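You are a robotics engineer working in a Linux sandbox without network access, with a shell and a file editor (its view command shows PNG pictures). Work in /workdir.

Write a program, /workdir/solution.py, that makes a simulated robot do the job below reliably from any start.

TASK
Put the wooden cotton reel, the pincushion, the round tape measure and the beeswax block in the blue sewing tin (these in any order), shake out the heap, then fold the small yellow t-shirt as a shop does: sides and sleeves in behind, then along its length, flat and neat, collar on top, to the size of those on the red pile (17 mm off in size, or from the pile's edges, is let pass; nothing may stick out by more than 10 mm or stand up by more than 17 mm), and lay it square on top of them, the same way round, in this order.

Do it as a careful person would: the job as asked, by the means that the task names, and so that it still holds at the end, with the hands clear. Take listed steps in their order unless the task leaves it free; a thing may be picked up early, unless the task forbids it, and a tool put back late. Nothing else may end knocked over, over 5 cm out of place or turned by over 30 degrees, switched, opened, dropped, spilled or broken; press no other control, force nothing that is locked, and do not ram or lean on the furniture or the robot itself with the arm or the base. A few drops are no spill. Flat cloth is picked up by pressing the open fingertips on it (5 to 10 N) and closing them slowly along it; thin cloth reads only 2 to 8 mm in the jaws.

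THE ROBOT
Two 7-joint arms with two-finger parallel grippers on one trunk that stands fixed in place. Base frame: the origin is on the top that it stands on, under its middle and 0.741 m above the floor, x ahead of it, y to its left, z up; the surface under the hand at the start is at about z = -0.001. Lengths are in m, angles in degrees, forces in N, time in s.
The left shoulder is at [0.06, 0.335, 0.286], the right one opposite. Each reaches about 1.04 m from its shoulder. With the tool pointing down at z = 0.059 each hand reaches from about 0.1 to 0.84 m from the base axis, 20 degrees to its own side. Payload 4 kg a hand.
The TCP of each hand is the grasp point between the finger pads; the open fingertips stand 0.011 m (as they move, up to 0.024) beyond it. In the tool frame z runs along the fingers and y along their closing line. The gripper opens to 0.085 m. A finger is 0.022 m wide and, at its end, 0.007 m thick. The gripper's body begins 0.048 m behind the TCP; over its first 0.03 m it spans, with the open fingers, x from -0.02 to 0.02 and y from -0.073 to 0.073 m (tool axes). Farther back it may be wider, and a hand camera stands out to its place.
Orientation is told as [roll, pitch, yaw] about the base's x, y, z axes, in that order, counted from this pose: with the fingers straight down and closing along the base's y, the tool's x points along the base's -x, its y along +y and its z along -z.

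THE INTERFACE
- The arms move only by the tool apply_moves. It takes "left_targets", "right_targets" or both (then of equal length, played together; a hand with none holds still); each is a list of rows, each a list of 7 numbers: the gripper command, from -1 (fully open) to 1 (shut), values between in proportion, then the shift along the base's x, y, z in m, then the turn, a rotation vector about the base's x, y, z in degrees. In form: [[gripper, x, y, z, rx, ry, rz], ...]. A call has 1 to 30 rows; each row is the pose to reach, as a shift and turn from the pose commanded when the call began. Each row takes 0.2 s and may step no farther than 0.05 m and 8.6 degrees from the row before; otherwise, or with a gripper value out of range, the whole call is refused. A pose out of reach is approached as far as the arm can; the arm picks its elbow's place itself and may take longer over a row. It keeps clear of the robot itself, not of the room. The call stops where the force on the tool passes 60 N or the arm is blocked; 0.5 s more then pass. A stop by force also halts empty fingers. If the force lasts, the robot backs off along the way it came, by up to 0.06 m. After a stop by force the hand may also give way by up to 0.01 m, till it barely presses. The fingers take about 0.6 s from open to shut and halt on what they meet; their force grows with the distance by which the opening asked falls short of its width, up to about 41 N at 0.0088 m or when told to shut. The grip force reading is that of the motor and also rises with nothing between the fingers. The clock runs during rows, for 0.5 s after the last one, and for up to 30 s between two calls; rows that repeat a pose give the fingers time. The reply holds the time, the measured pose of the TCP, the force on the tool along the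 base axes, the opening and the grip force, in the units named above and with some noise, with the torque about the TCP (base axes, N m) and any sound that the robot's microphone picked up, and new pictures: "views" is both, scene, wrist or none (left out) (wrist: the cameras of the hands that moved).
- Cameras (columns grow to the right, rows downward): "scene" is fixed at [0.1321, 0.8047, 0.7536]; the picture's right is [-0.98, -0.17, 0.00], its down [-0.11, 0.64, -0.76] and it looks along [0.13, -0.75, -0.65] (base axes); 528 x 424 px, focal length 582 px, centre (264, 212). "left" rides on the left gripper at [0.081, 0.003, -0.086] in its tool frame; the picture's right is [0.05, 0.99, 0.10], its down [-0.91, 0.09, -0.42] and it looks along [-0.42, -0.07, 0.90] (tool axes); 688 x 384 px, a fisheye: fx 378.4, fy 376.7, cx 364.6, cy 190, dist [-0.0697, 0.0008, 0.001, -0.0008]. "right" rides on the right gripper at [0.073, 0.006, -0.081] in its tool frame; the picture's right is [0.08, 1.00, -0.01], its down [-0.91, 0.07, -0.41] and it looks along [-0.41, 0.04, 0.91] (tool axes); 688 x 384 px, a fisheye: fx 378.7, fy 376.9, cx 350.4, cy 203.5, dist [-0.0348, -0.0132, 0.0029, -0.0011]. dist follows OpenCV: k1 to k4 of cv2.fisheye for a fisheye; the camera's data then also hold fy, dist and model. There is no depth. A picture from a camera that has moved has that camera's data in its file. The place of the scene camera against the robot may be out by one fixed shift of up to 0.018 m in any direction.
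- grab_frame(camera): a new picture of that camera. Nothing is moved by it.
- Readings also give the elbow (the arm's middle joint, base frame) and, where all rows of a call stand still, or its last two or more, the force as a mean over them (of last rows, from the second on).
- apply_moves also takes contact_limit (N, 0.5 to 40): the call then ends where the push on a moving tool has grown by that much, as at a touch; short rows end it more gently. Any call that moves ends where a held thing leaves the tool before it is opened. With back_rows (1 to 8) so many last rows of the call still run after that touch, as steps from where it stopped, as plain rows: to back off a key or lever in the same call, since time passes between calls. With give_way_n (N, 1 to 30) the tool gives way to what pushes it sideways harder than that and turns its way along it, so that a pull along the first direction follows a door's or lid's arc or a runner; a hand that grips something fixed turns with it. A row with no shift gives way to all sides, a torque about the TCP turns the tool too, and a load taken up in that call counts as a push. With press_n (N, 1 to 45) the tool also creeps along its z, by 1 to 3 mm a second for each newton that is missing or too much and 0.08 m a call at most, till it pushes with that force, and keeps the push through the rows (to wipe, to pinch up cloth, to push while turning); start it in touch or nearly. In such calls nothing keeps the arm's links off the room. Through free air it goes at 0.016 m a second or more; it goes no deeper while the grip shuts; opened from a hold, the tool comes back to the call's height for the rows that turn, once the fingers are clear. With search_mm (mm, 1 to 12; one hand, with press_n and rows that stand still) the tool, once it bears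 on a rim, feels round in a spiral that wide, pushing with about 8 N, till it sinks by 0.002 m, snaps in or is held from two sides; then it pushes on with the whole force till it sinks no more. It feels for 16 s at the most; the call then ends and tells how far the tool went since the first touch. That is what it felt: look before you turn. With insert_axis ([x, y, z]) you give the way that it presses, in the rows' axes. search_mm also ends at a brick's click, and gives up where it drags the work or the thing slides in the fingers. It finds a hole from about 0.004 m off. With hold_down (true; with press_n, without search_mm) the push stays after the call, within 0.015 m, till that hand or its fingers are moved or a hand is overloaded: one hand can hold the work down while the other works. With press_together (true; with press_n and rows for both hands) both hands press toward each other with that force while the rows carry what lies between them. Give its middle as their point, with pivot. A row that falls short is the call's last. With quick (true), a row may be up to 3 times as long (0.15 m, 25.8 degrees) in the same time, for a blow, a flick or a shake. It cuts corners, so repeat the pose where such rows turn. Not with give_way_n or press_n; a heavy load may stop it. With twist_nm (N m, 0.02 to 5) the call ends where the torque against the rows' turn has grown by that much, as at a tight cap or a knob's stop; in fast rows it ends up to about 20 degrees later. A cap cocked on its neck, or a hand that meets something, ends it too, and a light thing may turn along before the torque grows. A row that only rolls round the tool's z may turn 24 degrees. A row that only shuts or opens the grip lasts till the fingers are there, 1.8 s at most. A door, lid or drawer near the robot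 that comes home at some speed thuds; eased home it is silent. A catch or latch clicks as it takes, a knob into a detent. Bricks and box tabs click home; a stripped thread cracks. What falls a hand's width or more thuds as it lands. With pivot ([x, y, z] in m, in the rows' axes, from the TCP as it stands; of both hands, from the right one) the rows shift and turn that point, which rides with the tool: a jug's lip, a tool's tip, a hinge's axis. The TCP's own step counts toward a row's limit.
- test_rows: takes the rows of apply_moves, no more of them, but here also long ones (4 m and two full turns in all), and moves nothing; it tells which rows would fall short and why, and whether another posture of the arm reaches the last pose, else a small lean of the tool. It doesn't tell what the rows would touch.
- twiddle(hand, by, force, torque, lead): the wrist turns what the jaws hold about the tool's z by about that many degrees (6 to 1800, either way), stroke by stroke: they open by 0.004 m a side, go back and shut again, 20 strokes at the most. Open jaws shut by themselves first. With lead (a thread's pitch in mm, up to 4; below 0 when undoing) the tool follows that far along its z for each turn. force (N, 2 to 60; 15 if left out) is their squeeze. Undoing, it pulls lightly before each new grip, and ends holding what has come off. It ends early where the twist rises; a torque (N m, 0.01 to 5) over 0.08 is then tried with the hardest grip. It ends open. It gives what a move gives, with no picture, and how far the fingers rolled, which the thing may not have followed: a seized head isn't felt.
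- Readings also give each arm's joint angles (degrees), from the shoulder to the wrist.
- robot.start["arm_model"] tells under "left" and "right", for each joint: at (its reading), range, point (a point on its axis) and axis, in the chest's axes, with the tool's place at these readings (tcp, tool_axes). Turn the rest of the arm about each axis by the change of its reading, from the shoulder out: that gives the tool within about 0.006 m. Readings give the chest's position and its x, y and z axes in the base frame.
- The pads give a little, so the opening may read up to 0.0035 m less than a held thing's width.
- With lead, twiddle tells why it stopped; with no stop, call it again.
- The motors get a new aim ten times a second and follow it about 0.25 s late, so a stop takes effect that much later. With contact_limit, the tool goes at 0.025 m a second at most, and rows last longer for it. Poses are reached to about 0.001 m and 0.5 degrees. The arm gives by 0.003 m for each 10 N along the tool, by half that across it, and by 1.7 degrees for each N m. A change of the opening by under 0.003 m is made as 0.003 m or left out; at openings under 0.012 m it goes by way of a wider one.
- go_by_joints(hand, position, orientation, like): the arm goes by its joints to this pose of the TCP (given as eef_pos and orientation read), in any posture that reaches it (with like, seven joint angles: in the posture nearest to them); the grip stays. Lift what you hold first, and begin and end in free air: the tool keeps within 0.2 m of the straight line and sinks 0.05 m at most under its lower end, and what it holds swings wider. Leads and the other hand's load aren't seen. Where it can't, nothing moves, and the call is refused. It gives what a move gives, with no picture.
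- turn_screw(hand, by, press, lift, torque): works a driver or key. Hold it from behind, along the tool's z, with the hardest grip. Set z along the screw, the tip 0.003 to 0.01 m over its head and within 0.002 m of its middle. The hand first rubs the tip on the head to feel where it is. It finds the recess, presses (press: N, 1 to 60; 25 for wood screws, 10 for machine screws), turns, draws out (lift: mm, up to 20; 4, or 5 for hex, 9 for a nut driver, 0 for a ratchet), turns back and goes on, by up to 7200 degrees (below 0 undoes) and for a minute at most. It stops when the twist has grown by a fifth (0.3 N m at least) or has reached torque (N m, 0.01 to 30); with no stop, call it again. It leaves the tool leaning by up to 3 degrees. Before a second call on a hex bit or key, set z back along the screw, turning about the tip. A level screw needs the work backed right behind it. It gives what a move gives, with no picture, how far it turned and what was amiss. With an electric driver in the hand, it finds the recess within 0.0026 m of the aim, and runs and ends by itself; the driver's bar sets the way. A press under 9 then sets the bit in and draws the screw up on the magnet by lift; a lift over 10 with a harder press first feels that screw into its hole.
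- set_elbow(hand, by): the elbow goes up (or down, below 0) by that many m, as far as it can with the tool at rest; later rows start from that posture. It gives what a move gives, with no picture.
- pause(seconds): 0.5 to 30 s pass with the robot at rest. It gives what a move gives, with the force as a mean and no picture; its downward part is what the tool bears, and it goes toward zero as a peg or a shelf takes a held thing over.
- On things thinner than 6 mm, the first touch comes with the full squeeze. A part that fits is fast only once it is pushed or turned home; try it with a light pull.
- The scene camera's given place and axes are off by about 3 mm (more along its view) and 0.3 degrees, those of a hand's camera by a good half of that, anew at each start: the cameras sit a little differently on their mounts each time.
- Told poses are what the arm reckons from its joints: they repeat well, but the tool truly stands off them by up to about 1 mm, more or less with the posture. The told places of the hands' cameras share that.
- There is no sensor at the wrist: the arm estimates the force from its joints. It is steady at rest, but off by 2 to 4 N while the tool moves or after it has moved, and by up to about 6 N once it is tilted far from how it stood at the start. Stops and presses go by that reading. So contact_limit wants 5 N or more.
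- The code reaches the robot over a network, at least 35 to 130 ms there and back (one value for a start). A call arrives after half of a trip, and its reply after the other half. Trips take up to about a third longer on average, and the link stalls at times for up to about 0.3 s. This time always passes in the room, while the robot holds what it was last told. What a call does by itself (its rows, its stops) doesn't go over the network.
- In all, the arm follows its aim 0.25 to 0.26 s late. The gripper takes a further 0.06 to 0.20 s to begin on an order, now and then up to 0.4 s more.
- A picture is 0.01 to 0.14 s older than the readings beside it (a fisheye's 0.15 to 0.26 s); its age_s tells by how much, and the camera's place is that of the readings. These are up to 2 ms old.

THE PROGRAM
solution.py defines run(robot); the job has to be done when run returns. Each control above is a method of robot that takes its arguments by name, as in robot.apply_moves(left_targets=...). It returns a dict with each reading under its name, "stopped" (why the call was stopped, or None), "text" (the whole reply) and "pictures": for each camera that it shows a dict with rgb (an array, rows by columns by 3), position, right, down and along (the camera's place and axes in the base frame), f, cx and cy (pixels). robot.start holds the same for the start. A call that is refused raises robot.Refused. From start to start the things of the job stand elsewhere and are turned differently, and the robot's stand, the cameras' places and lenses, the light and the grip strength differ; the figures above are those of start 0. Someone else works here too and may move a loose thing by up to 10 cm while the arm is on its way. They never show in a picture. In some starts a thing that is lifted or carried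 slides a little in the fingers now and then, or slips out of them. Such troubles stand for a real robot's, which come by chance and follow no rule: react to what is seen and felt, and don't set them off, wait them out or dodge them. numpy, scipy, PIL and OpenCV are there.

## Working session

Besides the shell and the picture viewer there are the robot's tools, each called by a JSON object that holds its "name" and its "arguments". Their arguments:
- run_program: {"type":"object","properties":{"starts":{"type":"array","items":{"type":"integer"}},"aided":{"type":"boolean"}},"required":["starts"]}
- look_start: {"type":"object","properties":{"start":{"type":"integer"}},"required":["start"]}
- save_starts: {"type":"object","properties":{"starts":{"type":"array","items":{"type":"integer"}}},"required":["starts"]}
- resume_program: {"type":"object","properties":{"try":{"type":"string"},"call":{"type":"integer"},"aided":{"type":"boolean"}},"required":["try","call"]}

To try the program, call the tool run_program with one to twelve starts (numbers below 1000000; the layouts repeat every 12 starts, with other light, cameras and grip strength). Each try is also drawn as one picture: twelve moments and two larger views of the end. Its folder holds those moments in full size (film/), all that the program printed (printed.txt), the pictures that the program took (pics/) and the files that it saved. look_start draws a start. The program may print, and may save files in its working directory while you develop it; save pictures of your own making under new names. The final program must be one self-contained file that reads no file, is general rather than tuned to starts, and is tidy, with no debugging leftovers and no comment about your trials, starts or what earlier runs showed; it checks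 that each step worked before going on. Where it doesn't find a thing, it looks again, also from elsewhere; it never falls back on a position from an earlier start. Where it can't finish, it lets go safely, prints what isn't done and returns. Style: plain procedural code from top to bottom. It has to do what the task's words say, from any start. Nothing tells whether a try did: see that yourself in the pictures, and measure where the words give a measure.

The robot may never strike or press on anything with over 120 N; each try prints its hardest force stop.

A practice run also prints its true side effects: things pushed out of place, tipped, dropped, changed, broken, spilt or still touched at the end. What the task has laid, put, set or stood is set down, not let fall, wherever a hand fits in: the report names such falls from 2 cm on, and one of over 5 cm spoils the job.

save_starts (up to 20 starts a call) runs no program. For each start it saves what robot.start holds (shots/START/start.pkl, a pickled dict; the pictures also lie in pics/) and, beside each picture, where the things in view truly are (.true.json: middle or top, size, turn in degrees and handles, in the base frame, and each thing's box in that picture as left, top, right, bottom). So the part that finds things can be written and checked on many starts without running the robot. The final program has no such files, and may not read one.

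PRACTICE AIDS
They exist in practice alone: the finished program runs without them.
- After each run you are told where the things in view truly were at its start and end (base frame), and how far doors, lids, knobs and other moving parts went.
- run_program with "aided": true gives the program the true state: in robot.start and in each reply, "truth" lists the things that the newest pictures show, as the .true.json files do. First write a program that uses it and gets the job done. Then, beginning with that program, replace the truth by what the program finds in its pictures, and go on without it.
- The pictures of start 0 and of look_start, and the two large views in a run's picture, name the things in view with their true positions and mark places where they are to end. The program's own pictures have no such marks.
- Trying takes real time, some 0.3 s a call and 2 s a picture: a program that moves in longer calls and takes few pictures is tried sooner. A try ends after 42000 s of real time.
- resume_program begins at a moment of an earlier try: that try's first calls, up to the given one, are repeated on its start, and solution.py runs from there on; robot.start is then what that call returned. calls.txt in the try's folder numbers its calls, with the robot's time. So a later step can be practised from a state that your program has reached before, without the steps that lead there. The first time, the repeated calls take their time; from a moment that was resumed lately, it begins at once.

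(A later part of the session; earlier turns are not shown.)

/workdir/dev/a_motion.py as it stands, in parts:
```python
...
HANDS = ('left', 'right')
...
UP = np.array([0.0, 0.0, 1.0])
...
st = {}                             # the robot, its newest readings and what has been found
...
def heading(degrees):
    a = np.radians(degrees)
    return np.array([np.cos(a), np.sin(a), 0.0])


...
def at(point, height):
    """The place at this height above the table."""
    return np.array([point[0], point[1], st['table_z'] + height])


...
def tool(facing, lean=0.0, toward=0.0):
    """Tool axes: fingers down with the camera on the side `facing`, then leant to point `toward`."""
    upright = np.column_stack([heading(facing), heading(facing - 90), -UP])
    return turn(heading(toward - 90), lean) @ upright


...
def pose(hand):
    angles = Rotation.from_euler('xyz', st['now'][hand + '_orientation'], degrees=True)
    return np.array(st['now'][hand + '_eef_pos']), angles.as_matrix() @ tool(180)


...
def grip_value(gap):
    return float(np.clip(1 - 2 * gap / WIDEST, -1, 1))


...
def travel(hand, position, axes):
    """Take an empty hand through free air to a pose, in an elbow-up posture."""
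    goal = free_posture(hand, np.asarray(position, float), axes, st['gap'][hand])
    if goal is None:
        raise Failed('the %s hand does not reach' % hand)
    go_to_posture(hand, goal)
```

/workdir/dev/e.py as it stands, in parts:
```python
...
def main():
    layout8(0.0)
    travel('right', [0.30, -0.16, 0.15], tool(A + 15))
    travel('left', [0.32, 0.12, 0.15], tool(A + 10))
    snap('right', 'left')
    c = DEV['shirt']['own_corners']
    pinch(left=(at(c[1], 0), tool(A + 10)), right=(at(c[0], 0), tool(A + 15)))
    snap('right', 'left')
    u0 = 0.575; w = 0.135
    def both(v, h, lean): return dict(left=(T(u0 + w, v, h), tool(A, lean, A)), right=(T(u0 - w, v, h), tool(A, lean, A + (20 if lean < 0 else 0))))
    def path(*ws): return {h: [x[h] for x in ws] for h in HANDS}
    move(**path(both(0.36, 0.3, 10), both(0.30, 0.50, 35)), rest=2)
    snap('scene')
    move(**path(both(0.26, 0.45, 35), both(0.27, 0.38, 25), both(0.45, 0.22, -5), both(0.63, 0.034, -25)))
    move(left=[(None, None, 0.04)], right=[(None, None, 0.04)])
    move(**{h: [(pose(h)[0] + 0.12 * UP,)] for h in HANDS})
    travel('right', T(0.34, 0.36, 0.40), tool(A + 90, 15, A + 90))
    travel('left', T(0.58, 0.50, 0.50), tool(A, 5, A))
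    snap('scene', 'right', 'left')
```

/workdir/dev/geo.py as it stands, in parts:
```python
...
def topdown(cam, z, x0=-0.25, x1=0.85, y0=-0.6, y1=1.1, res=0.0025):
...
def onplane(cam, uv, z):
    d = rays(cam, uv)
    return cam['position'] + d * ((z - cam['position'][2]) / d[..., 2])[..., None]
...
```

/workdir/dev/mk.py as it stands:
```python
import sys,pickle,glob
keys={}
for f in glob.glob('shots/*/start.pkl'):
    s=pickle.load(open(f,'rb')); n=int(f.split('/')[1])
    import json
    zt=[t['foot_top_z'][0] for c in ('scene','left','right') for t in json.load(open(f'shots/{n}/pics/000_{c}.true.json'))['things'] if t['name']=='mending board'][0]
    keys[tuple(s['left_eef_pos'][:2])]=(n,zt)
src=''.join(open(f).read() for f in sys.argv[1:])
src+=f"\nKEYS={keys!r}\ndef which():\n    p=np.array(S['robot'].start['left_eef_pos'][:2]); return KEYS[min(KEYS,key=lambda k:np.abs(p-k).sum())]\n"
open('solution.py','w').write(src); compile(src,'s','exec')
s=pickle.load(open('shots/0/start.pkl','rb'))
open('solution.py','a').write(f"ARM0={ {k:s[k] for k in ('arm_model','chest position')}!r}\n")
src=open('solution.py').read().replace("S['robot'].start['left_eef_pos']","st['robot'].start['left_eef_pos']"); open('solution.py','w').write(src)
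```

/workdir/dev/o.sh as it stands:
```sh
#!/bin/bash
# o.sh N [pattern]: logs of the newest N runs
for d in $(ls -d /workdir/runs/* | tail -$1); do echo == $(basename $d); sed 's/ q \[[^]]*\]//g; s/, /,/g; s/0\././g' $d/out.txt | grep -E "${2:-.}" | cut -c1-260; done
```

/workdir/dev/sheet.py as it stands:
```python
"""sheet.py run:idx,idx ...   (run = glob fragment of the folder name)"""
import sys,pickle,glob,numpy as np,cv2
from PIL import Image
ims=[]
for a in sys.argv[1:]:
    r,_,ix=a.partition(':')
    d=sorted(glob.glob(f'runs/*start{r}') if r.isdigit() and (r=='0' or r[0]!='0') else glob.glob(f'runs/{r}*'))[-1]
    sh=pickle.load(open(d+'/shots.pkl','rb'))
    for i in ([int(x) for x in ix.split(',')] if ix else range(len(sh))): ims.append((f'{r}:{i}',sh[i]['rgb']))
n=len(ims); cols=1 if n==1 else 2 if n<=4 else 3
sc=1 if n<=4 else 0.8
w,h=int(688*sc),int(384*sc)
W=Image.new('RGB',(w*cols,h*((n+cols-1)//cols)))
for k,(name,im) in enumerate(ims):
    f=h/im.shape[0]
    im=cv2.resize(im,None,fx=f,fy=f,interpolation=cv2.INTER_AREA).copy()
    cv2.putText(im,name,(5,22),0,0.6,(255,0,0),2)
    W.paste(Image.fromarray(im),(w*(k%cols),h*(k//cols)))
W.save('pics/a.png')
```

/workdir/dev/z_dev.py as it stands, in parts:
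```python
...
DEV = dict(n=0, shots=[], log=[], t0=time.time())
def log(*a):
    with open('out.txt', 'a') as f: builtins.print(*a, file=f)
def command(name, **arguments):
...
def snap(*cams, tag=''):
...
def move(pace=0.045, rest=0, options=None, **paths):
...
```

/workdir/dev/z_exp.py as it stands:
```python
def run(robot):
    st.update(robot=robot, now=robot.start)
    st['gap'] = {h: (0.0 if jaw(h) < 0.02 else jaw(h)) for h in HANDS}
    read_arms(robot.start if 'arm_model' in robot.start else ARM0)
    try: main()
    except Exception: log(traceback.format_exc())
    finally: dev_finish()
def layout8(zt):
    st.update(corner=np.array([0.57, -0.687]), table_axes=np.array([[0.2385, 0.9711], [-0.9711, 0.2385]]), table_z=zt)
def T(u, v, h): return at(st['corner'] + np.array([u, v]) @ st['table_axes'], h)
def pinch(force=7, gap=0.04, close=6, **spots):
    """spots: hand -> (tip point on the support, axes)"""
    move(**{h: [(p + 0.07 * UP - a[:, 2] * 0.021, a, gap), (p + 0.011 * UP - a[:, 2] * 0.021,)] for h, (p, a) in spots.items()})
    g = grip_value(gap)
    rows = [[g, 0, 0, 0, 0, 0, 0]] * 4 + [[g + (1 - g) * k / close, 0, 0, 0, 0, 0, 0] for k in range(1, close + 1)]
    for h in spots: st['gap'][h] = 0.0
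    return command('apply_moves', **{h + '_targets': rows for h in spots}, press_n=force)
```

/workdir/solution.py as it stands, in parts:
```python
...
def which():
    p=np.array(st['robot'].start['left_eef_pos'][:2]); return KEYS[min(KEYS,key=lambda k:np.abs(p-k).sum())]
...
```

View /workdir/pics/a.png

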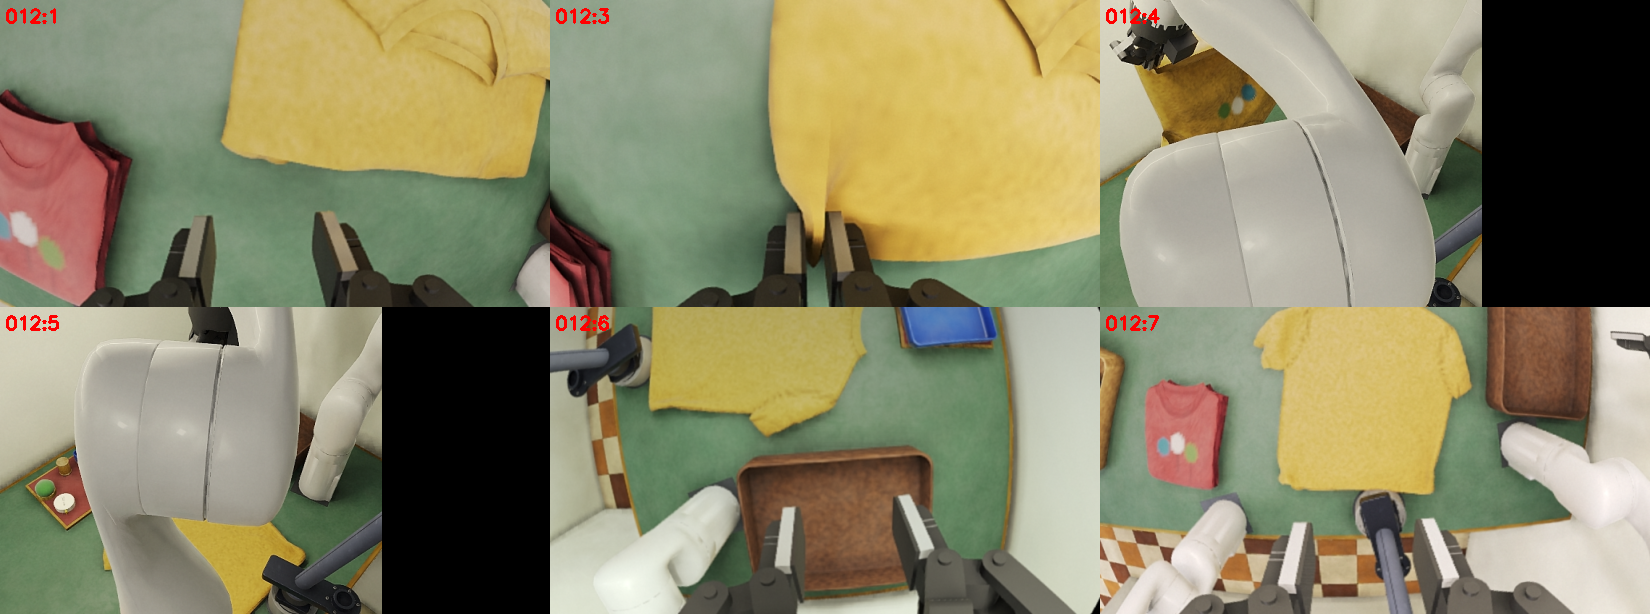

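```bash
cd /workdir; cat > dev/top.py <<'EOF'
"""top.py half res z run:idx+idx,idx ... : top-down views round the shirt (a+b are blended)"""
import sys; sys.path.insert(0,'dev')
from geo import *
import pickle,glob
from PIL import Image
half,res,z=map(float,sys.argv[1:4]); tiles=[]
for a in sys.argv[4:]:
    r,_,ix=a.partition(':')
    d=sorted(glob.glob(f'runs/*start{r}') if r.isdigit() and (r=='0' or r[0]!='0') else glob.glob(f'runs/{r}*'))[-1]
    sh=pickle.load(open(d+'/shots.pkl','rb'))
    for g in ix.split(','):
        try: cs=[sh[int(i)] for i in g.split('+')]
        except IndexError: continue
        t=[x for c in cs for x in (c['truth'] or []) if 'yellow' in x['name']]
        if t: cx,cy=t[0]['centre'][:2]
        else:
            c=cs[-1]; im=c['rgb'].astype(int); m=(im[...,0]>1.5*im[...,2])&(im[...,1]>1.3*im[...,2])&(im[...,0]>150)
            vv,uu=np.nonzero(m); cx,cy=np.median(onplane(c,np.c_[uu,vv] if len(uu) else [[344,150]],z),0)[:2]
        out=None
        for c in cs:
            c=dict(c)
            if len(cs)>1 and c['cam']!='scene': c['rgb']=c['rgb'][:255]
            im,ok=topdown(c,z,cx-half,cx+half,cy-half,cy+half,res)
            if out is None: out=im
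            out[ok]=im[ok]
        n=int(2*half/res)-1; out=np.ascontiguousarray(out[:n,:n])
        for k,p in enumerate(t[0]['own_corners']+[t[0]['neck']] if t else []):
            cv2.circle(out,(int((cy+half-p[1])/res),int((cx+half-p[0])/res)),2,(255,0,0),-1)
        for k in np.arange(0,2*half,0.1): cv2.line(out,(int(k/res),n-8),(int(k/res),n),(255,255,255),1)
        cv2.putText(out,f'{r}:{g}',(3,14),0,0.45,(255,255,255),1); tiles.append(out)
cols=min(len(tiles),max(1,1600//n))
while len(tiles)%cols: tiles.append(0*tiles[0])
Image.fromarray(np.vstack([np.hstack(tiles[k:k+cols]) for k in range(0,len(tiles),cols)])).save('pics/a.png')
EOF
python3 dev/top.py 0.4 0.001 0.003 012:6+7; cat runs/012_start8/calls.txt | tail -3
```

```text
38 102.5 s grab_frame
39 102.6 s grab_frame
40 102.7 s grab_frame
```

View /workdir/pics/a.png

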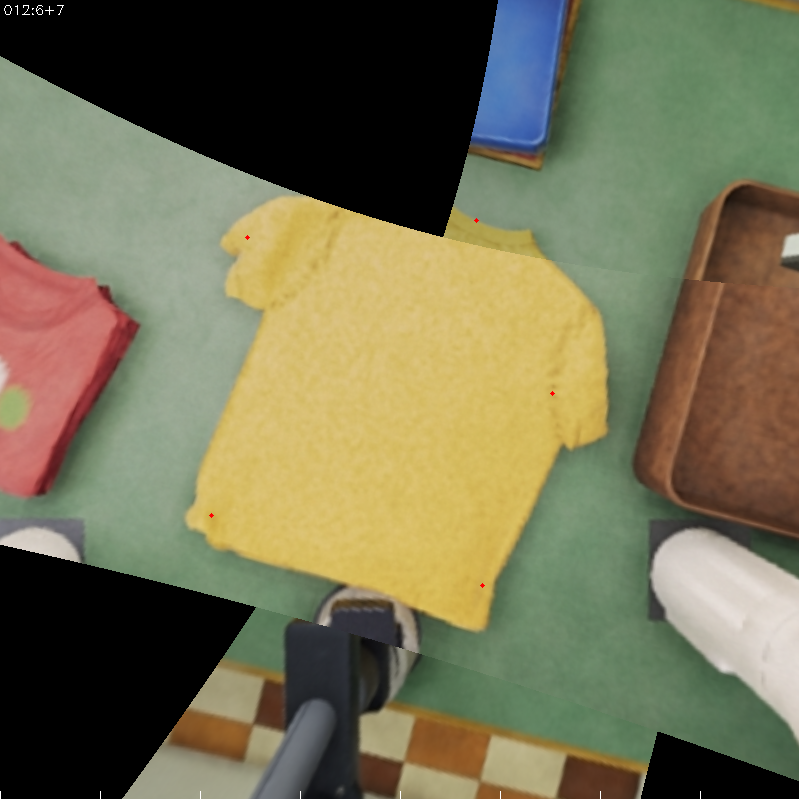

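```bash
cd /workdir && cat > dev/pre.py <<'EOF'
A = -13.8
def push_board():
    travel('left', T(0.57, 0.40, 0.16), tool(A))
    move(left=[(T(0.57, 0.40, 0.0145),)])
    move(left=[(T(0.57, 0.225, 0.0145),)], pace=0.012)
    move(left=[(T(0.57, 0.26, 0.02),), (T(0.62, 0.40, 0.2),)])
def release(*hands, gap=0.035, up=0.12):
    move(**{h: [(None, None, gap)] for h in hands})
    move(**{h: [(pose(h)[0] + up * UP,)] for h in hands})
def overview():
    travel('right', T(0.28, 0.30, 0.30), tool(A + 30))
    travel('left', T(0.58, 0.42, 0.53), tool(A, 15, A))
    snap('left', tag='over')
def path(*ws): return {h: [x[h] for x in ws] for h in HANDS}
def to_hem():
    travel('right', [0.40, -0.28, 0.3], tool(10))
    push_board()
    travel('left', [0.30, 0.08, 0.25], tool(-90))
    pinch(left=(at([0.285, 0.022], 0), tool(-90)), close=3)
    move(left=[([0.30, 0.04, 0.06],), ([0.33, 0.14, 0.10],)], right=[([0.3, -0.2, 0.25], tool(50)), ([0.10, -0.075, 0.2], tool(90))])
    pinch(right=(at([0.095, -0.078], 0), tool(90)), close=3)
    u0 = 0.595
    move(left=[([0.33, 0.14, 0.3],), (T(u0 + 0.235, 0.37, 0.42), tool(A - 20, 25, A))], right=[([0.2, -0.08, 0.3],), (T(u0 - 0.18, 0.28, 0.42), tool(A + 20, 30, 25))])
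    move(left=[(T(u0 + 0.235, 0.44, 0.32), tool(A - 20)), (T(u0 + 0.235, 0.27, 0.035),)], right=[(T(u0 - 0.21, 0.37, 0.32), tool(A + 20)), (T(u0 - 0.21, 0.27, 0.035),)])
    release(*HANDS)
    travel('right', [0.30, -0.16, 0.15], tool(A + 15))
    travel('left', [0.32, 0.12, 0.15], tool(A + 10))
    snap('right', 'left')
    c = DEV['shirt']['own_corners'] if 'DRY' not in globals() else [[.298,-.16,.001],[.318,.122,.002]]
    pinch(left=(at(c[1], 0), tool(A + 10)), right=(at(c[0], 0), tool(A + 15)), close=2, gap=0.03)
def both(v, h, lean, u0=0.575, w=0.135): return dict(left=(T(u0 + w, v, h), tool(A, lean, A)), right=(T(u0 - w, v, h), tool(A, lean, A + (20 if lean < 0 else 0))))
EOF
cat > dev/e.py <<'EOF'
def arc(p, q, height, n=6, end=0.035):
    return [(at(p + (q - p) * (1 - np.cos(t)) / 2, 0.028 + (end - 0.028) * t / np.pi + height * np.sin(t)),) for t in np.linspace(0, np.pi, n + 1)[1:]]
def resumed():
    layout8(0.0)
    travel('right', [0.22, -0.14, 0.16], tool(-90, 15, -90)) if False else None
    travel('left', [0.38, 0.16, 0.13], tool(A))
    travel('right', [0.27, -0.17, 0.13], tool(A))
    snap('right', 'left')
    ax = heading(-18); lat = heading(72)
    far = np.array([0.225, -0.218, 0]); near = np.array([0.049, -0.118, 0])
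    travel('left', at(near, 0.14), tool(-18))
    travel('right', at(far, 0.14), tool(-18, 15, -130))
    pinch(left=(at(near, 0), tool(-18)), right=(at(far, 0), tool(-18, 15, -130)), close=2, gap=0.03)
    move(left=arc(near, near + lat * 0.10, 0.04), right=arc(far, far + lat * 0.18, 0.075), pace=0.03)
    snap('right')
    release(*HANDS)
    overview()
def main():
    if st['now']['t'] > 0: return resumed()
    n, zt = which(); layout8(zt)
    if n in (44, 56):
        travel('right', [0.40, -0.28, 0.3], tool(10))
        p = at([0.462, 0.028], 0.011 + 0.024 + 0.004)
        travel('left', p + 0.15 * UP, tool(-20))
        move(left=[(p + 0.1 * UP, None, 0.02), (p,)], rest=2)
        g = grip_value(0.02)
        for f in ((12, 20) if n == 44 else (30, 42)):
            command('apply_moves', left_targets=[[g, 0, 0, 0, 0, 0, 0]] * 8 + [[g, 0.005 * k, 0, 0, 0, 0, 0] for k in range(1, 5)], press_n=f)
            snap('scene'); log([t for t in DEV['shots'][-1]['truth'] if t['name'] == 'mending board'])
        return
    to_hem()
    move(**path(both(0.36, 0.3, 10), both(0.33, 0.52, 30)), rest=1)
    snap('scene', 'left')
    Q = dict(quick=True)
    if n == 20:
        move(**path(*[both(0.33, 0.62, 35), both(0.33, 0.62, 35), both(0.33, 0.50, 30)] * 3), pace=0.14, options=Q, rest=2)
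        snap('scene', 'left')
        move(**path(both(0.23, 0.45, 40), both(0.23, 0.385, 30), both(0.33, 0.33, 15), both(0.50, 0.20, -8), both(0.62, 0.034, -24)))
    else:
        move(**path(*[both(0.42, 0.52, 15), both(0.42, 0.52, 15), both(0.30, 0.52, 35), both(0.30, 0.52, 35)] * 2), pace=0.14, options=Q, rest=5)
        snap('scene', 'left')
        move(**path(both(0.50, 0.48, 0)), rest=2)
        move(**path(both(0.40, 0.5, 18), both(0.30, 0.5, 35), both(0.30, 0.44, 30), both(0.38, 0.33, 10), both(0.47, 0.22, -8), both(0.56, 0.11, -20)), pace=0.149, options=Q)
        move(**path(both(0.62, 0.034, -24)))
    release(*HANDS)
    overview()
EOF
python3 dev/mk.py dev/a_motion.py dev/z_dev.py dev/z_exp.py dev/pre.py dev/e.py; for a in "8 012_start8 7" 20 32 44; do python3 dev/fake.py $a; grep -E 'why|Failed' /tmp/dry/out.txt; done
```

```text
[16] snap#3 left over top 0.028 open 0.85 own [[0.049, -0.115, 0.001], [0.119, 0.156, 0.003], [0.396, 0.12, 0.001], [0.241, -0.185, 0.009]] neck [0.41
[33] snap#6 left over top 0.106 open 0.21 own [[0.179, -0.104, -0.004], [0.174, -0.031, -0.004], [0.283, 0.022, -0.004], [0.098, -0.076, -0.004]] neck
[35] snap#6 left over top 0.108 open 0.21 own [[0.179, -0.104, -0.002], [0.174, -0.031, -0.002], [0.283, 0.022, -0.003], [0.098, -0.076, -0.003]] neck
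[{'name': 'mending board', 'centre': [0.451, -0.027, 0.005], 'size': [0.29, 0.19, 0.011], 'yaw': -110.0, 'tilt': 0, 'foot_top_z': [0.0, 0.011], 'box':
```

{"name": "resume_program", "arguments": {"try": "012_start8", "call": 40, "aided": true}}

```text
start 8: the program ran to its end; ended at 150 s after 16 calls; force stops 0; side effects: notions board was pushed out of place; mended tee is still touched; picture: runs/013_start8/film.png
truly, at the start (base frame, m): wooden cotton reel middle [0.518, -0.006, 0.032], turned -38.0 degrees; blue sewing tin inside top [0.421, -0.092, 0.015], turned 76.0 degrees; pincushion middle [0.519, 0.073, 0.031], turned 48.0 degrees; round tape measure middle [0.454, 0.085, 0.02], turned 134.0 degrees; beeswax block middle [0.406, 0.021, 0.021], turned -32.0 degrees; small yellow t-shirt middle [0.178, -0.023, 0.032], its own corners (two of the hem, then the upper outer ends) [[0.179, -0.104, 0.001], [0.174, -0.031, 0.001], [0.283, 0.022, 0.001], [0.098, -0.076, 0.001]], the middle of its top edge [0.205, 0.061, 0.006], 21% lying open; blue sewing tin middle [0.421, -0.092, 0.029], turned 76.0 degrees; mending board middle [0.451, -0.027, 0.006], turned -110.0 degrees; folded red t-shirt middle [0.273, 0.348, 0.031], turned -115.0 degrees; folded red t-shirt middle [0.271, 0.339, 0.01], turned -117.0 degrees; dark willow basket middle [0.268, -0.4, 0.038], turned -14.0 degrees
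truly, at the end (base frame, m): wooden cotton reel middle [0.657, -0.025, 0.032], turned -32.0 degrees; blue sewing tin inside top [0.57, -0.121, 0.015], turned 82.0 degrees; pincushion middle [0.65, 0.054, 0.031], turned 54.0 degrees; round tape measure middle [0.583, 0.059, 0.02], turned 140.0 degrees; beeswax block middle [0.543, -0.01, 0.021], turned -25.0 degrees; small yellow t-shirt middle [0.235, -0.015, 0.008], its own corners (two of the hem, then the upper outer ends) [[0.079, -0.041, 0.017], [0.109, 0.147, 0.002], [0.388, 0.128, 0.001], [0.256, -0.099, 0.018]], the middle of its top edge [0.409, -0.112, 0.002], 65% lying open; dark willow basket middle [0.267, -0.408, 0.038], turned -16.0 degrees; blue sewing tin middle [0.57, -0.121, 0.029], turned 82.0 degrees
```

{"name": "run_program", "arguments": {"starts": [20,32,44,56], "aided": true}}

```text
start 20: the program ran to its end; ended at 97 s after 33 calls; force stops 0; side effects: notions board was pushed out of place; picture: runs/014_start20/film.png
truly, at the start (base frame, m): wooden cotton reel middle [0.518, -0.006, 0.027], turned -38.0 degrees; blue sewing tin inside top [0.421, -0.092, 0.01], turned 76.0 degrees; pincushion middle [0.519, 0.073, 0.026], turned 48.0 degrees; round tape measure middle [0.454, 0.085, 0.015], turned 134.0 degrees; beeswax block middle [0.406, 0.021, 0.016], turned -32.0 degrees; small yellow t-shirt middle [0.178, -0.023, 0.027], its own corners (two of the hem, then the upper outer ends) [[0.179, -0.104, -0.004], [0.174, -0.031, -0.004], [0.283, 0.022, -0.004], [0.098, -0.076, -0.004]], the middle of its top edge [0.205, 0.061, 0.0], 21% lying open; blue sewing tin middle [0.421, -0.092, 0.023], turned 76.0 degrees; mending board middle [0.451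, -0.027, 0.0], turned -110.0 degrees; folded red t-shirt middle [0.273, 0.348, 0.026], turned -115.0 degrees; dark willow basket middle [0.268, -0.4, 0.032], turned -14.0 degrees; folded red t-shirt middle [0.271, 0.339, 0.005], turned -117.0 degrees
truly, at the end (base frame, m): wooden cotton reel middle [0.668, -0.025, 0.027], turned -32.0 degrees; blue sewing tin inside top [0.58, -0.122, 0.01], turned 82.0 degrees; pincushion middle [0.661, 0.054, 0.026], turned 54.0 degrees; round tape measure middle [0.594, 0.058, 0.015], turned 141.0 degrees; beeswax block middle [0.554, -0.011, 0.016], turned -25.0 degrees; small yellow t-shirt middle [0.243, -0.054, 0.001], its own corners (two of the hem, then the upper outer ends) [[0.054, -0.128, -0.004], [0.1, 0.157, -0.003], [0.412, 0.079, 0.005], [0.238, -0.178, 0.001]], the middle of its top edge [0.415, -0.142, -0.003], 84% lying open; dark willow basket middle [0.268, -0.4, 0.032], turned -14.0 degrees; blue sewing tin middle [0.58, -0.122, 0.023], turned 82.0 degrees

start 32: the program ran to its end; ended at 104 s after 35 calls; force stops 0; side effects: notions board was pushed out of place; mended tee is still touched; picture: runs/014_start32/film.png
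truly, at the start (base frame, m): wooden cotton reel middle [0.518, -0.006, 0.028], turned -38.0 degrees; blue sewing tin inside top [0.421, -0.092, 0.011], turned 76.0 degrees; pincushion middle [0.519, 0.073, 0.027], turned 48.0 degrees; round tape measure middle [0.454, 0.085, 0.016], turned 134.0 degrees; beeswax block middle [0.406, 0.021, 0.017], turned -32.0 degrees; small yellow t-shirt middle [0.178, -0.023, 0.028], its own corners (two of the hem, then the upper outer ends) [[0.179, -0.104, -0.002], [0.174, -0.031, -0.002], [0.283, 0.022, -0.003], [0.098, -0.076, -0.003]], the middle of its top edge [0.205, 0.061, 0.002], 21% lying open; blue sewing tin middle [0.421, -0.092, 0.025], turned 76.0 degrees; folded red t-shirt middle [0.273, 0.348, 0.027], turned -115.0 degrees; folded red t-shirt middle [0.271, 0.339, 0.006], turned -117.0 degrees; mending board middle [0.451, -0.027, 0.002], turned -110.0 degrees
truly, at the end (base frame, m): wooden cotton reel middle [0.667, -0.025, 0.028], turned -31.0 degrees; blue sewing tin inside top [0.58, -0.122, 0.011], turned 82.0 degrees; pincushion middle [0.66, 0.054, 0.027], turned 54.0 degrees; round tape measure middle [0.593, 0.058, 0.016], turned 141.0 degrees; beeswax block middle [0.553, -0.011, 0.017], turned -25.0 degrees; small yellow t-shirt middle [0.242, -0.028, 0.003], its own corners (two of the hem, then the upper outer ends) [[0.038, -0.085, -0.002], [0.124, 0.16, -0.001], [0.377, 0.111, 0.004], [0.242, -0.161, 0.004]], the middle of its top edge [0.421, -0.105, -0.002], 81% lying open; dark willow basket middle [0.268, -0.4, 0.034], turned -14.0 degrees; blue sewing tin middle [0.58, -0.122, 0.025], turned 82.0 degrees

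start 44: the program ran to its end; ended at 25 s after 7 calls; force stops 0; side effects: notions board is still touched; picture: runs/014_start44/film.png
truly, at the start (base frame, m): wooden cotton reel middle [0.518, -0.006, 0.032], turned -38.0 degrees; blue sewing tin inside top [0.421, -0.092, 0.015], turned 75.0 degrees; pincushion middle [0.52, 0.073, 0.031], turned 48.0 degrees; round tape measure middle [0.454, 0.085, 0.02], turned 134.0 degrees; beeswax block middle [0.406, 0.021, 0.021], turned -32.0 degrees; small yellow t-shirt middle [0.178, -0.023, 0.031], its own corners (two of the hem, then the upper outer ends) [[0.179, -0.104, 0.001], [0.174, -0.031, 0.001], [0.283, 0.022, 0.001], [0.098, -0.076, 0.001]], the middle of its top edge [0.205, 0.061, 0.005], 21% lying open; blue sewing tin middle [0.421, -0.092, 0.028], turned 75.0 degrees; mending board middle [0.451, -0.027, 0.005], turned -110.0 degrees; folded red t-shirt middle [0.273, 0.348, 0.031], turned -115.0 degrees; folded red t-shirt middle [0.271, 0.338, 0.01], turned -117.0 degrees; dark willow basket middle [0.268, -0.4, 0.037], turned -14.0 degrees
truly, at the end (base frame, m): wooden cotton reel middle [0.559, -0.012, 0.031], turned -41.0 degrees; blue sewing tin inside top [0.457, -0.092, 0.014], turned 72.0 degrees; pincushion middle [0.564, 0.068, 0.03], turned 45.0 degrees; round tape measure middle [0.493, 0.084, 0.019], turned 131.0 degrees; beeswax block middle [0.449, 0.021, 0.02], turned -35.0 degrees; small yellow t-shirt middle [0.178, -0.023, 0.031], its own corners (two of the hem, then the upper outer ends) [[0.179, -0.104, 0.001], [0.174, -0.031, 0.001], [0.283, 0.022, 0.001], [0.098, -0.076, 0.001]], the middle of its top edge [0.205, 0.061, 0.005], 21%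 lying open; mending board middle [0.49, -0.029, 0.005], turned -113.0 degrees; blue sewing tin middle [0.457, -0.092, 0.028], turned 72.0 degrees; dark willow basket middle [0.268, -0.4, 0.037], turned -14.0 degrees; folded red t-shirt middle [0.273, 0.348, 0.031], turned -115.0 degrees; folded red t-shirt middle [0.271, 0.338, 0.01], turned -117.0 degrees

start 56: the program ran to its end; ended at 25 s after 7 calls; force stops 0; side effects: notions board is still touched; picture: runs/014_start56/film.png
truly, at the start (base frame, m): wooden cotton reel middle [0.518, -0.006, 0.024], turned -38.0 degrees; blue sewing tin inside top [0.421, -0.092, 0.007], turned 76.0 degrees; pincushion middle [0.519, 0.073, 0.023], turned 48.0 degrees; round tape measure middle [0.454, 0.085, 0.012], turned 134.0 degrees; beeswax block middle [0.406, 0.021, 0.013], turned -32.0 degrees; small yellow t-shirt middle [0.178, -0.023, 0.023], its own corners (two of the hem, then the upper outer ends) [[0.179, -0.104, -0.007], [0.174, -0.031, -0.007], [0.283, 0.022, -0.007], [0.098, -0.076, -0.007]], the middle of its top edge [0.205, 0.061, -0.003], 21% lying open; blue sewing tin middle [0.421, -0.092, 0.02], turned 76.0 degrees; folded red t-shirt middle [0.273, 0.348, 0.023], turned -115.0 degrees; folded red t-shirt middle [0.271, 0.339, 0.002], turned -117.0 degrees; mending board middle [0.451, -0.027, -0.003], turned -110.0 degrees; dark willow basket middle [0.268, -0.4, 0.029], turned -14.0 degrees
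truly, at the end (base frame, m): wooden cotton reel middle [0.553, -0.009, 0.024], turned -41.0 degrees; blue sewing tin inside top [0.452, -0.094, 0.007], turned 75.0 degrees; pincushion middle [0.553, 0.071, 0.023], turned 48.0 degrees; round tape measure middle [0.483, 0.084, 0.012], turned 134.0 degrees; beeswax block middle [0.442, 0.02, 0.013], turned -32.0 degrees; small yellow t-shirt middle [0.178, -0.023, 0.023], its own corners (two of the hem, then the upper outer ends) [[0.179, -0.104, -0.007], [0.174, -0.031, -0.007], [0.283, 0.022, -0.007], [0.098, -0.076, -0.007]], the middle of its top edge [0.205, 0.061, -0.003], 21% lying open; mending board middle [0.497, -0.03, -0.003], turned -109.0 degrees; blue sewing tin middle [0.452, -0.094, 0.02], turned 75.0 degrees; dark willow basket middle [0.268, -0.4, 0.029], turned -14.0 degrees; folded red t-shirt middle [0.273, 0.348, 0.023], turned -115.0 degrees; folded red t-shirt middle [0.271, 0.339, 0.002], turned -117.0 degrees
```

```bash
cd /workdir; sed -i 's#s/0\\././g#s/\\b0\\././g#' dev/o.sh; ls -la --time-style=full-iso runs/01[34]*/printed.txt | cut -c30-; dev/o.sh 5 '!!|own|total|Error|Failed|mending'
```

```text
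27-01-04 01:16:22.750540691 +0000 runs/013_start8/printed.txt
27-01-04 01:27:47.183925676 +0000 runs/014_start20/printed.txt
27-01-04 01:27:45.436585030 +0000 runs/014_start32/printed.txt
27-01-04 01:27:46.963100219 +0000 runs/014_start44/printed.txt
27-01-04 01:27:46.373213774 +0000 runs/014_start56/printed.txt
== 013_start8
[4] snap#1 left  top .028 open .85 own [[.049,-.115,.001],[.119,.156,.003],[.396,.12,.001],[.241,-.185,.009]] neck [.414,-.11,.002]
[11] snap#2 right  top .049 open .64 own [[.079,-.025,.007],[.117,.153,.002],[.393,.123,.001],[.258,-.093,.018]] neck [.409,-.113,.002]
[16] snap#3 left over top .049 open .65 own [[.079,-.041,.017],[.109,.147,.002],[.388,.128,.001],[.256,-.099,.018]] neck [.409,-.112,.002]
real total 552
== 014_start20
[19] snap#1 left  top .036 open .5 own [[.3,-.143,-.004],[.312,.139,-.003],[.496,.178,.004],[.411,-.246,.002]] neck [.383,-.021,.005]
[24] snap#3 left  top .508 open .19 own [[.367,-.187,.489],[.42,.085,.467],[.441,.092,.206],[.336,-.194,.291]] neck [.429,-.137,.172]
[27] snap#5 left  top .49 open .19 own [[.369,-.186,.472],[.421,.084,.448],[.444,.086,.185],[.337,-.199,.267]] neck [.428,-.139,.149]
[33] snap#6 left over top .024 open .84 own [[.054,-.128,-.004],[.1,.157,-.003],[.412,.079,.005],[.238,-.178,.001]] neck [.415,-.142,-.003]
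real total 579
== 014_start32
[19] snap#1 left  top .043 open .5 own [[.296,-.153,-.002],[.317,.132,-.002],[.496,.183,.005],[.415,-.244,.005]] neck [.385,-.013,.009]
[24] snap#3 left  top .512 open .18 own [[.36,-.191,.42],[.435,.082,.484],[.438,.114,.234],[.36,-.198,.289]] neck [.403,-.088,.18]
[27] snap#5 left  top .516 open .19 own [[.358,-.178,.421],[.467,.073,.488],[.473,.104,.238],[.388,-.196,.294]] neck [.454,-.106,.181]
[35] snap#6 left over top .028 open .81 own [[.038,-.085,-.002],[.124,.16,-.001],[.377,.111,.004],[.242,-.161,.004]] neck [.421,-.105,-.002]
real total 704
== 014_start44
[5] snap#0 scene  top .111 open .21 own [[.179,-.104,.001],[.174,-.031,.001],[.283,.022,.001],[.098,-.076,.001]] neck [.205,.061,.005]
[{'name': 'mending board','centre': [.467,-.028,.005],'size': [.29,.19,.011],'yaw': -112.0,'tilt': 0,'foot_top_z': [-.001,.01]}]
[7] snap#1 scene  top .111 open .21 own [[.179,-.104,.001],[.174,-.031,.001],[.283,.022,.001],[.098,-.076,.001]] neck [.205,.061,.005]
[{'name': 'mending board','centre': [.49,-.029,.005],'size': [.29,.19,.011],'yaw': -113.0,'tilt': 0,'foot_top_z': [-.001,.01]}]
real total 24
== 014_start56
[5] snap#0 scene  top .103 open .21 own [[.179,-.104,-.007],[.174,-.031,-.007],[.283,.022,-.007],[.098,-.076,-.007]] neck [.205,.061,-.003]
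[{'name': 'mending board','centre': [.478,-.03,-.003],'size': [.29,.19,.011],'yaw': -110.0,'tilt': 0,'foot_top_z': [-.008,.003]}]
[7] snap#1 scene  top .103 open .21 own [[.179,-.104,-.007],[.174,-.031,-.007],[.283,.022,-.007],[.098,-.076,-.007]] neck [.205,.061,-.003]
[{'name': 'mending board','centre': [.497,-.03,-.003],'size': [.29,.19,.011],'yaw': -109.0,'tilt': 0,'foot_top_z': [-.008,.003]}]
real total 23
```

```bash
cd /workdir; python3 dev/sheet.py 013:0,1,2,3 20:6 32:6; dev/o.sh 5 'apply' | grep -E '==|gap .00' | cut -c1-150 | head -24
```

```text
== 013_start8
[9] apply 114s t 134.6 +11.5 | l [.0497,-.1183,.0282] gap .0047 F [.2,1.7,8.1] | r [.2272,-.2142,.0288] gap .0023 F [.9,2.5,7.4]
[10] apply 27s t 137.6 +3.0 | l [.0797,-.0228,.0327] gap .0047 F [-1.3,.7,5.1] | r [.2806,-.0473,.0337] gap .0023 F [-.2,.8,1.7]
== 014_start20
[8] apply 95s t 39.1 +7.4 | l [.285,.0214,.0216] gap .0053 F [-.5,.5,7.9]
[9] apply 37s t 42.2 +3.1 | l [.3299,.1408,.0979] gap .0026 F [1.3,1.3,-.7] | r [.0992,-.075,.1998] gap .0851 F [-.5,-.5,.7]
[11] apply 44s t 47.6 +3.8 | r [.0962,-.0783,.0231] gap .0033 F [.0,-.4,7.4]
[12] apply 46s t 51.9 +4.3 | l [.409,.2072,.4148] gap .0026 F [-.8,-2.6,-3.4] | r [.3972,-.2175,.4134] gap .0033 F [-1.8,-.4,1.6]
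[13] apply 30s t 54.9 +3.0 | l [.506,.1833,.0293] gap .0026 F [-.9,-1.3,.4] | r [.3987,-.2483,.0294] gap .0033 F [-1.4,-.4,2.8]
[21] apply 95s t 71.9 +7.0 | l [.3134,.1379,.0228] gap .0059 F [-1.1,-2.5,7.0] | r [.3006,-.1416,.0226] gap .0063 F [1.5,.9,7.0]
[22] apply 37s t 75.1 +3.2 | l [.418,.0821,.5136] gap .002 F [.2,.0,-2.3] | r [.3533,-.1827,.5124] gap .0059 F [-.6,.5,1.7]
[25] apply 35s t 79.5 +4.4 | l [.4188,.0811,.494] gap .002 F [.1,-2.0,-.7] | r [.355,-.1815,.4951] gap .0059 F [1.0,.2,.8]
[28] apply 48s t 84.7 +5.2 | l [.1375,.1506,.0297] gap .002 F [1.1,1.9,2.3] | r [.0728,-.1112,.0296] gap .0059 F [-.4,-.9,-.1]
== 014_start32
[8] apply 88s t 39.3 +7.6 | l [.2843,.0213,.023] gap .004 F [-2.3,.3,6.6]
[9] apply 47s t 43.0 +3.7 | l [.331,.1405,.0964] gap .0023 F [-.6,1.0,.1] | r [.1008,-.0751,.1999] gap .0852 F [.5,-.1,.6]
[11] apply 85s t 52.0 +7.4 | r [.0956,-.0778,.0244] gap .0044 F [1.7,-.7,7.0]
[12] apply 45s t 56.5 +4.5 | l [.4081,.2076,.4158] gap .0023 F [-.7,-1.1,-.5] | r [.3966,-.2179,.414] gap .004 F [.2,-.4,1.0]
[13] apply 35s t 59.5 +3.0 | l [.5063,.1833,.031] gap .0023 F [-1.0,.4,.0] | r [.3981,-.2481,.0301] gap .004 F [.8,-.5,-.5]
[21] apply 96s t 77.0 +7.1 | l [.3178,.1308,.0252] gap .006 F [-2.4,-.8,6.8] | r [.297,-.1514,.0242] gap .0023 F [.0,.2,7.1]
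[22] apply 34s t 80.2 +3.2 | l [.4176,.0826,.5135] gap .0032 F [-2.9,.1,-1.1] | r [.3528,-.1824,.5134] gap .0023 F [.7,-.8,-.3]
[25] apply 48s t 84.7 +4.5 | l [.4475,.0741,.5157] gap .0032 F [-2.2,.9,.1] | r [.3841,-.1882,.5162] gap .0023 F [.6,-1.5,-.7]
[28] apply 26s t 87.7 +3.0 | l [.2543,.1217,.4755] gap .0032 F [.8,-.2,.1] | r [.1886,-.1399,.4759] gap .0023 F [.0,-.8,.3]
[29] apply 28s t 90.9 +3.2 | l [.1965,.1352,.1067] gap .0032 F [-.9,.7,-1.5] | r [.1318,-.1272,.1063] gap .0023 F [-.3,-1.2,-.5]
```

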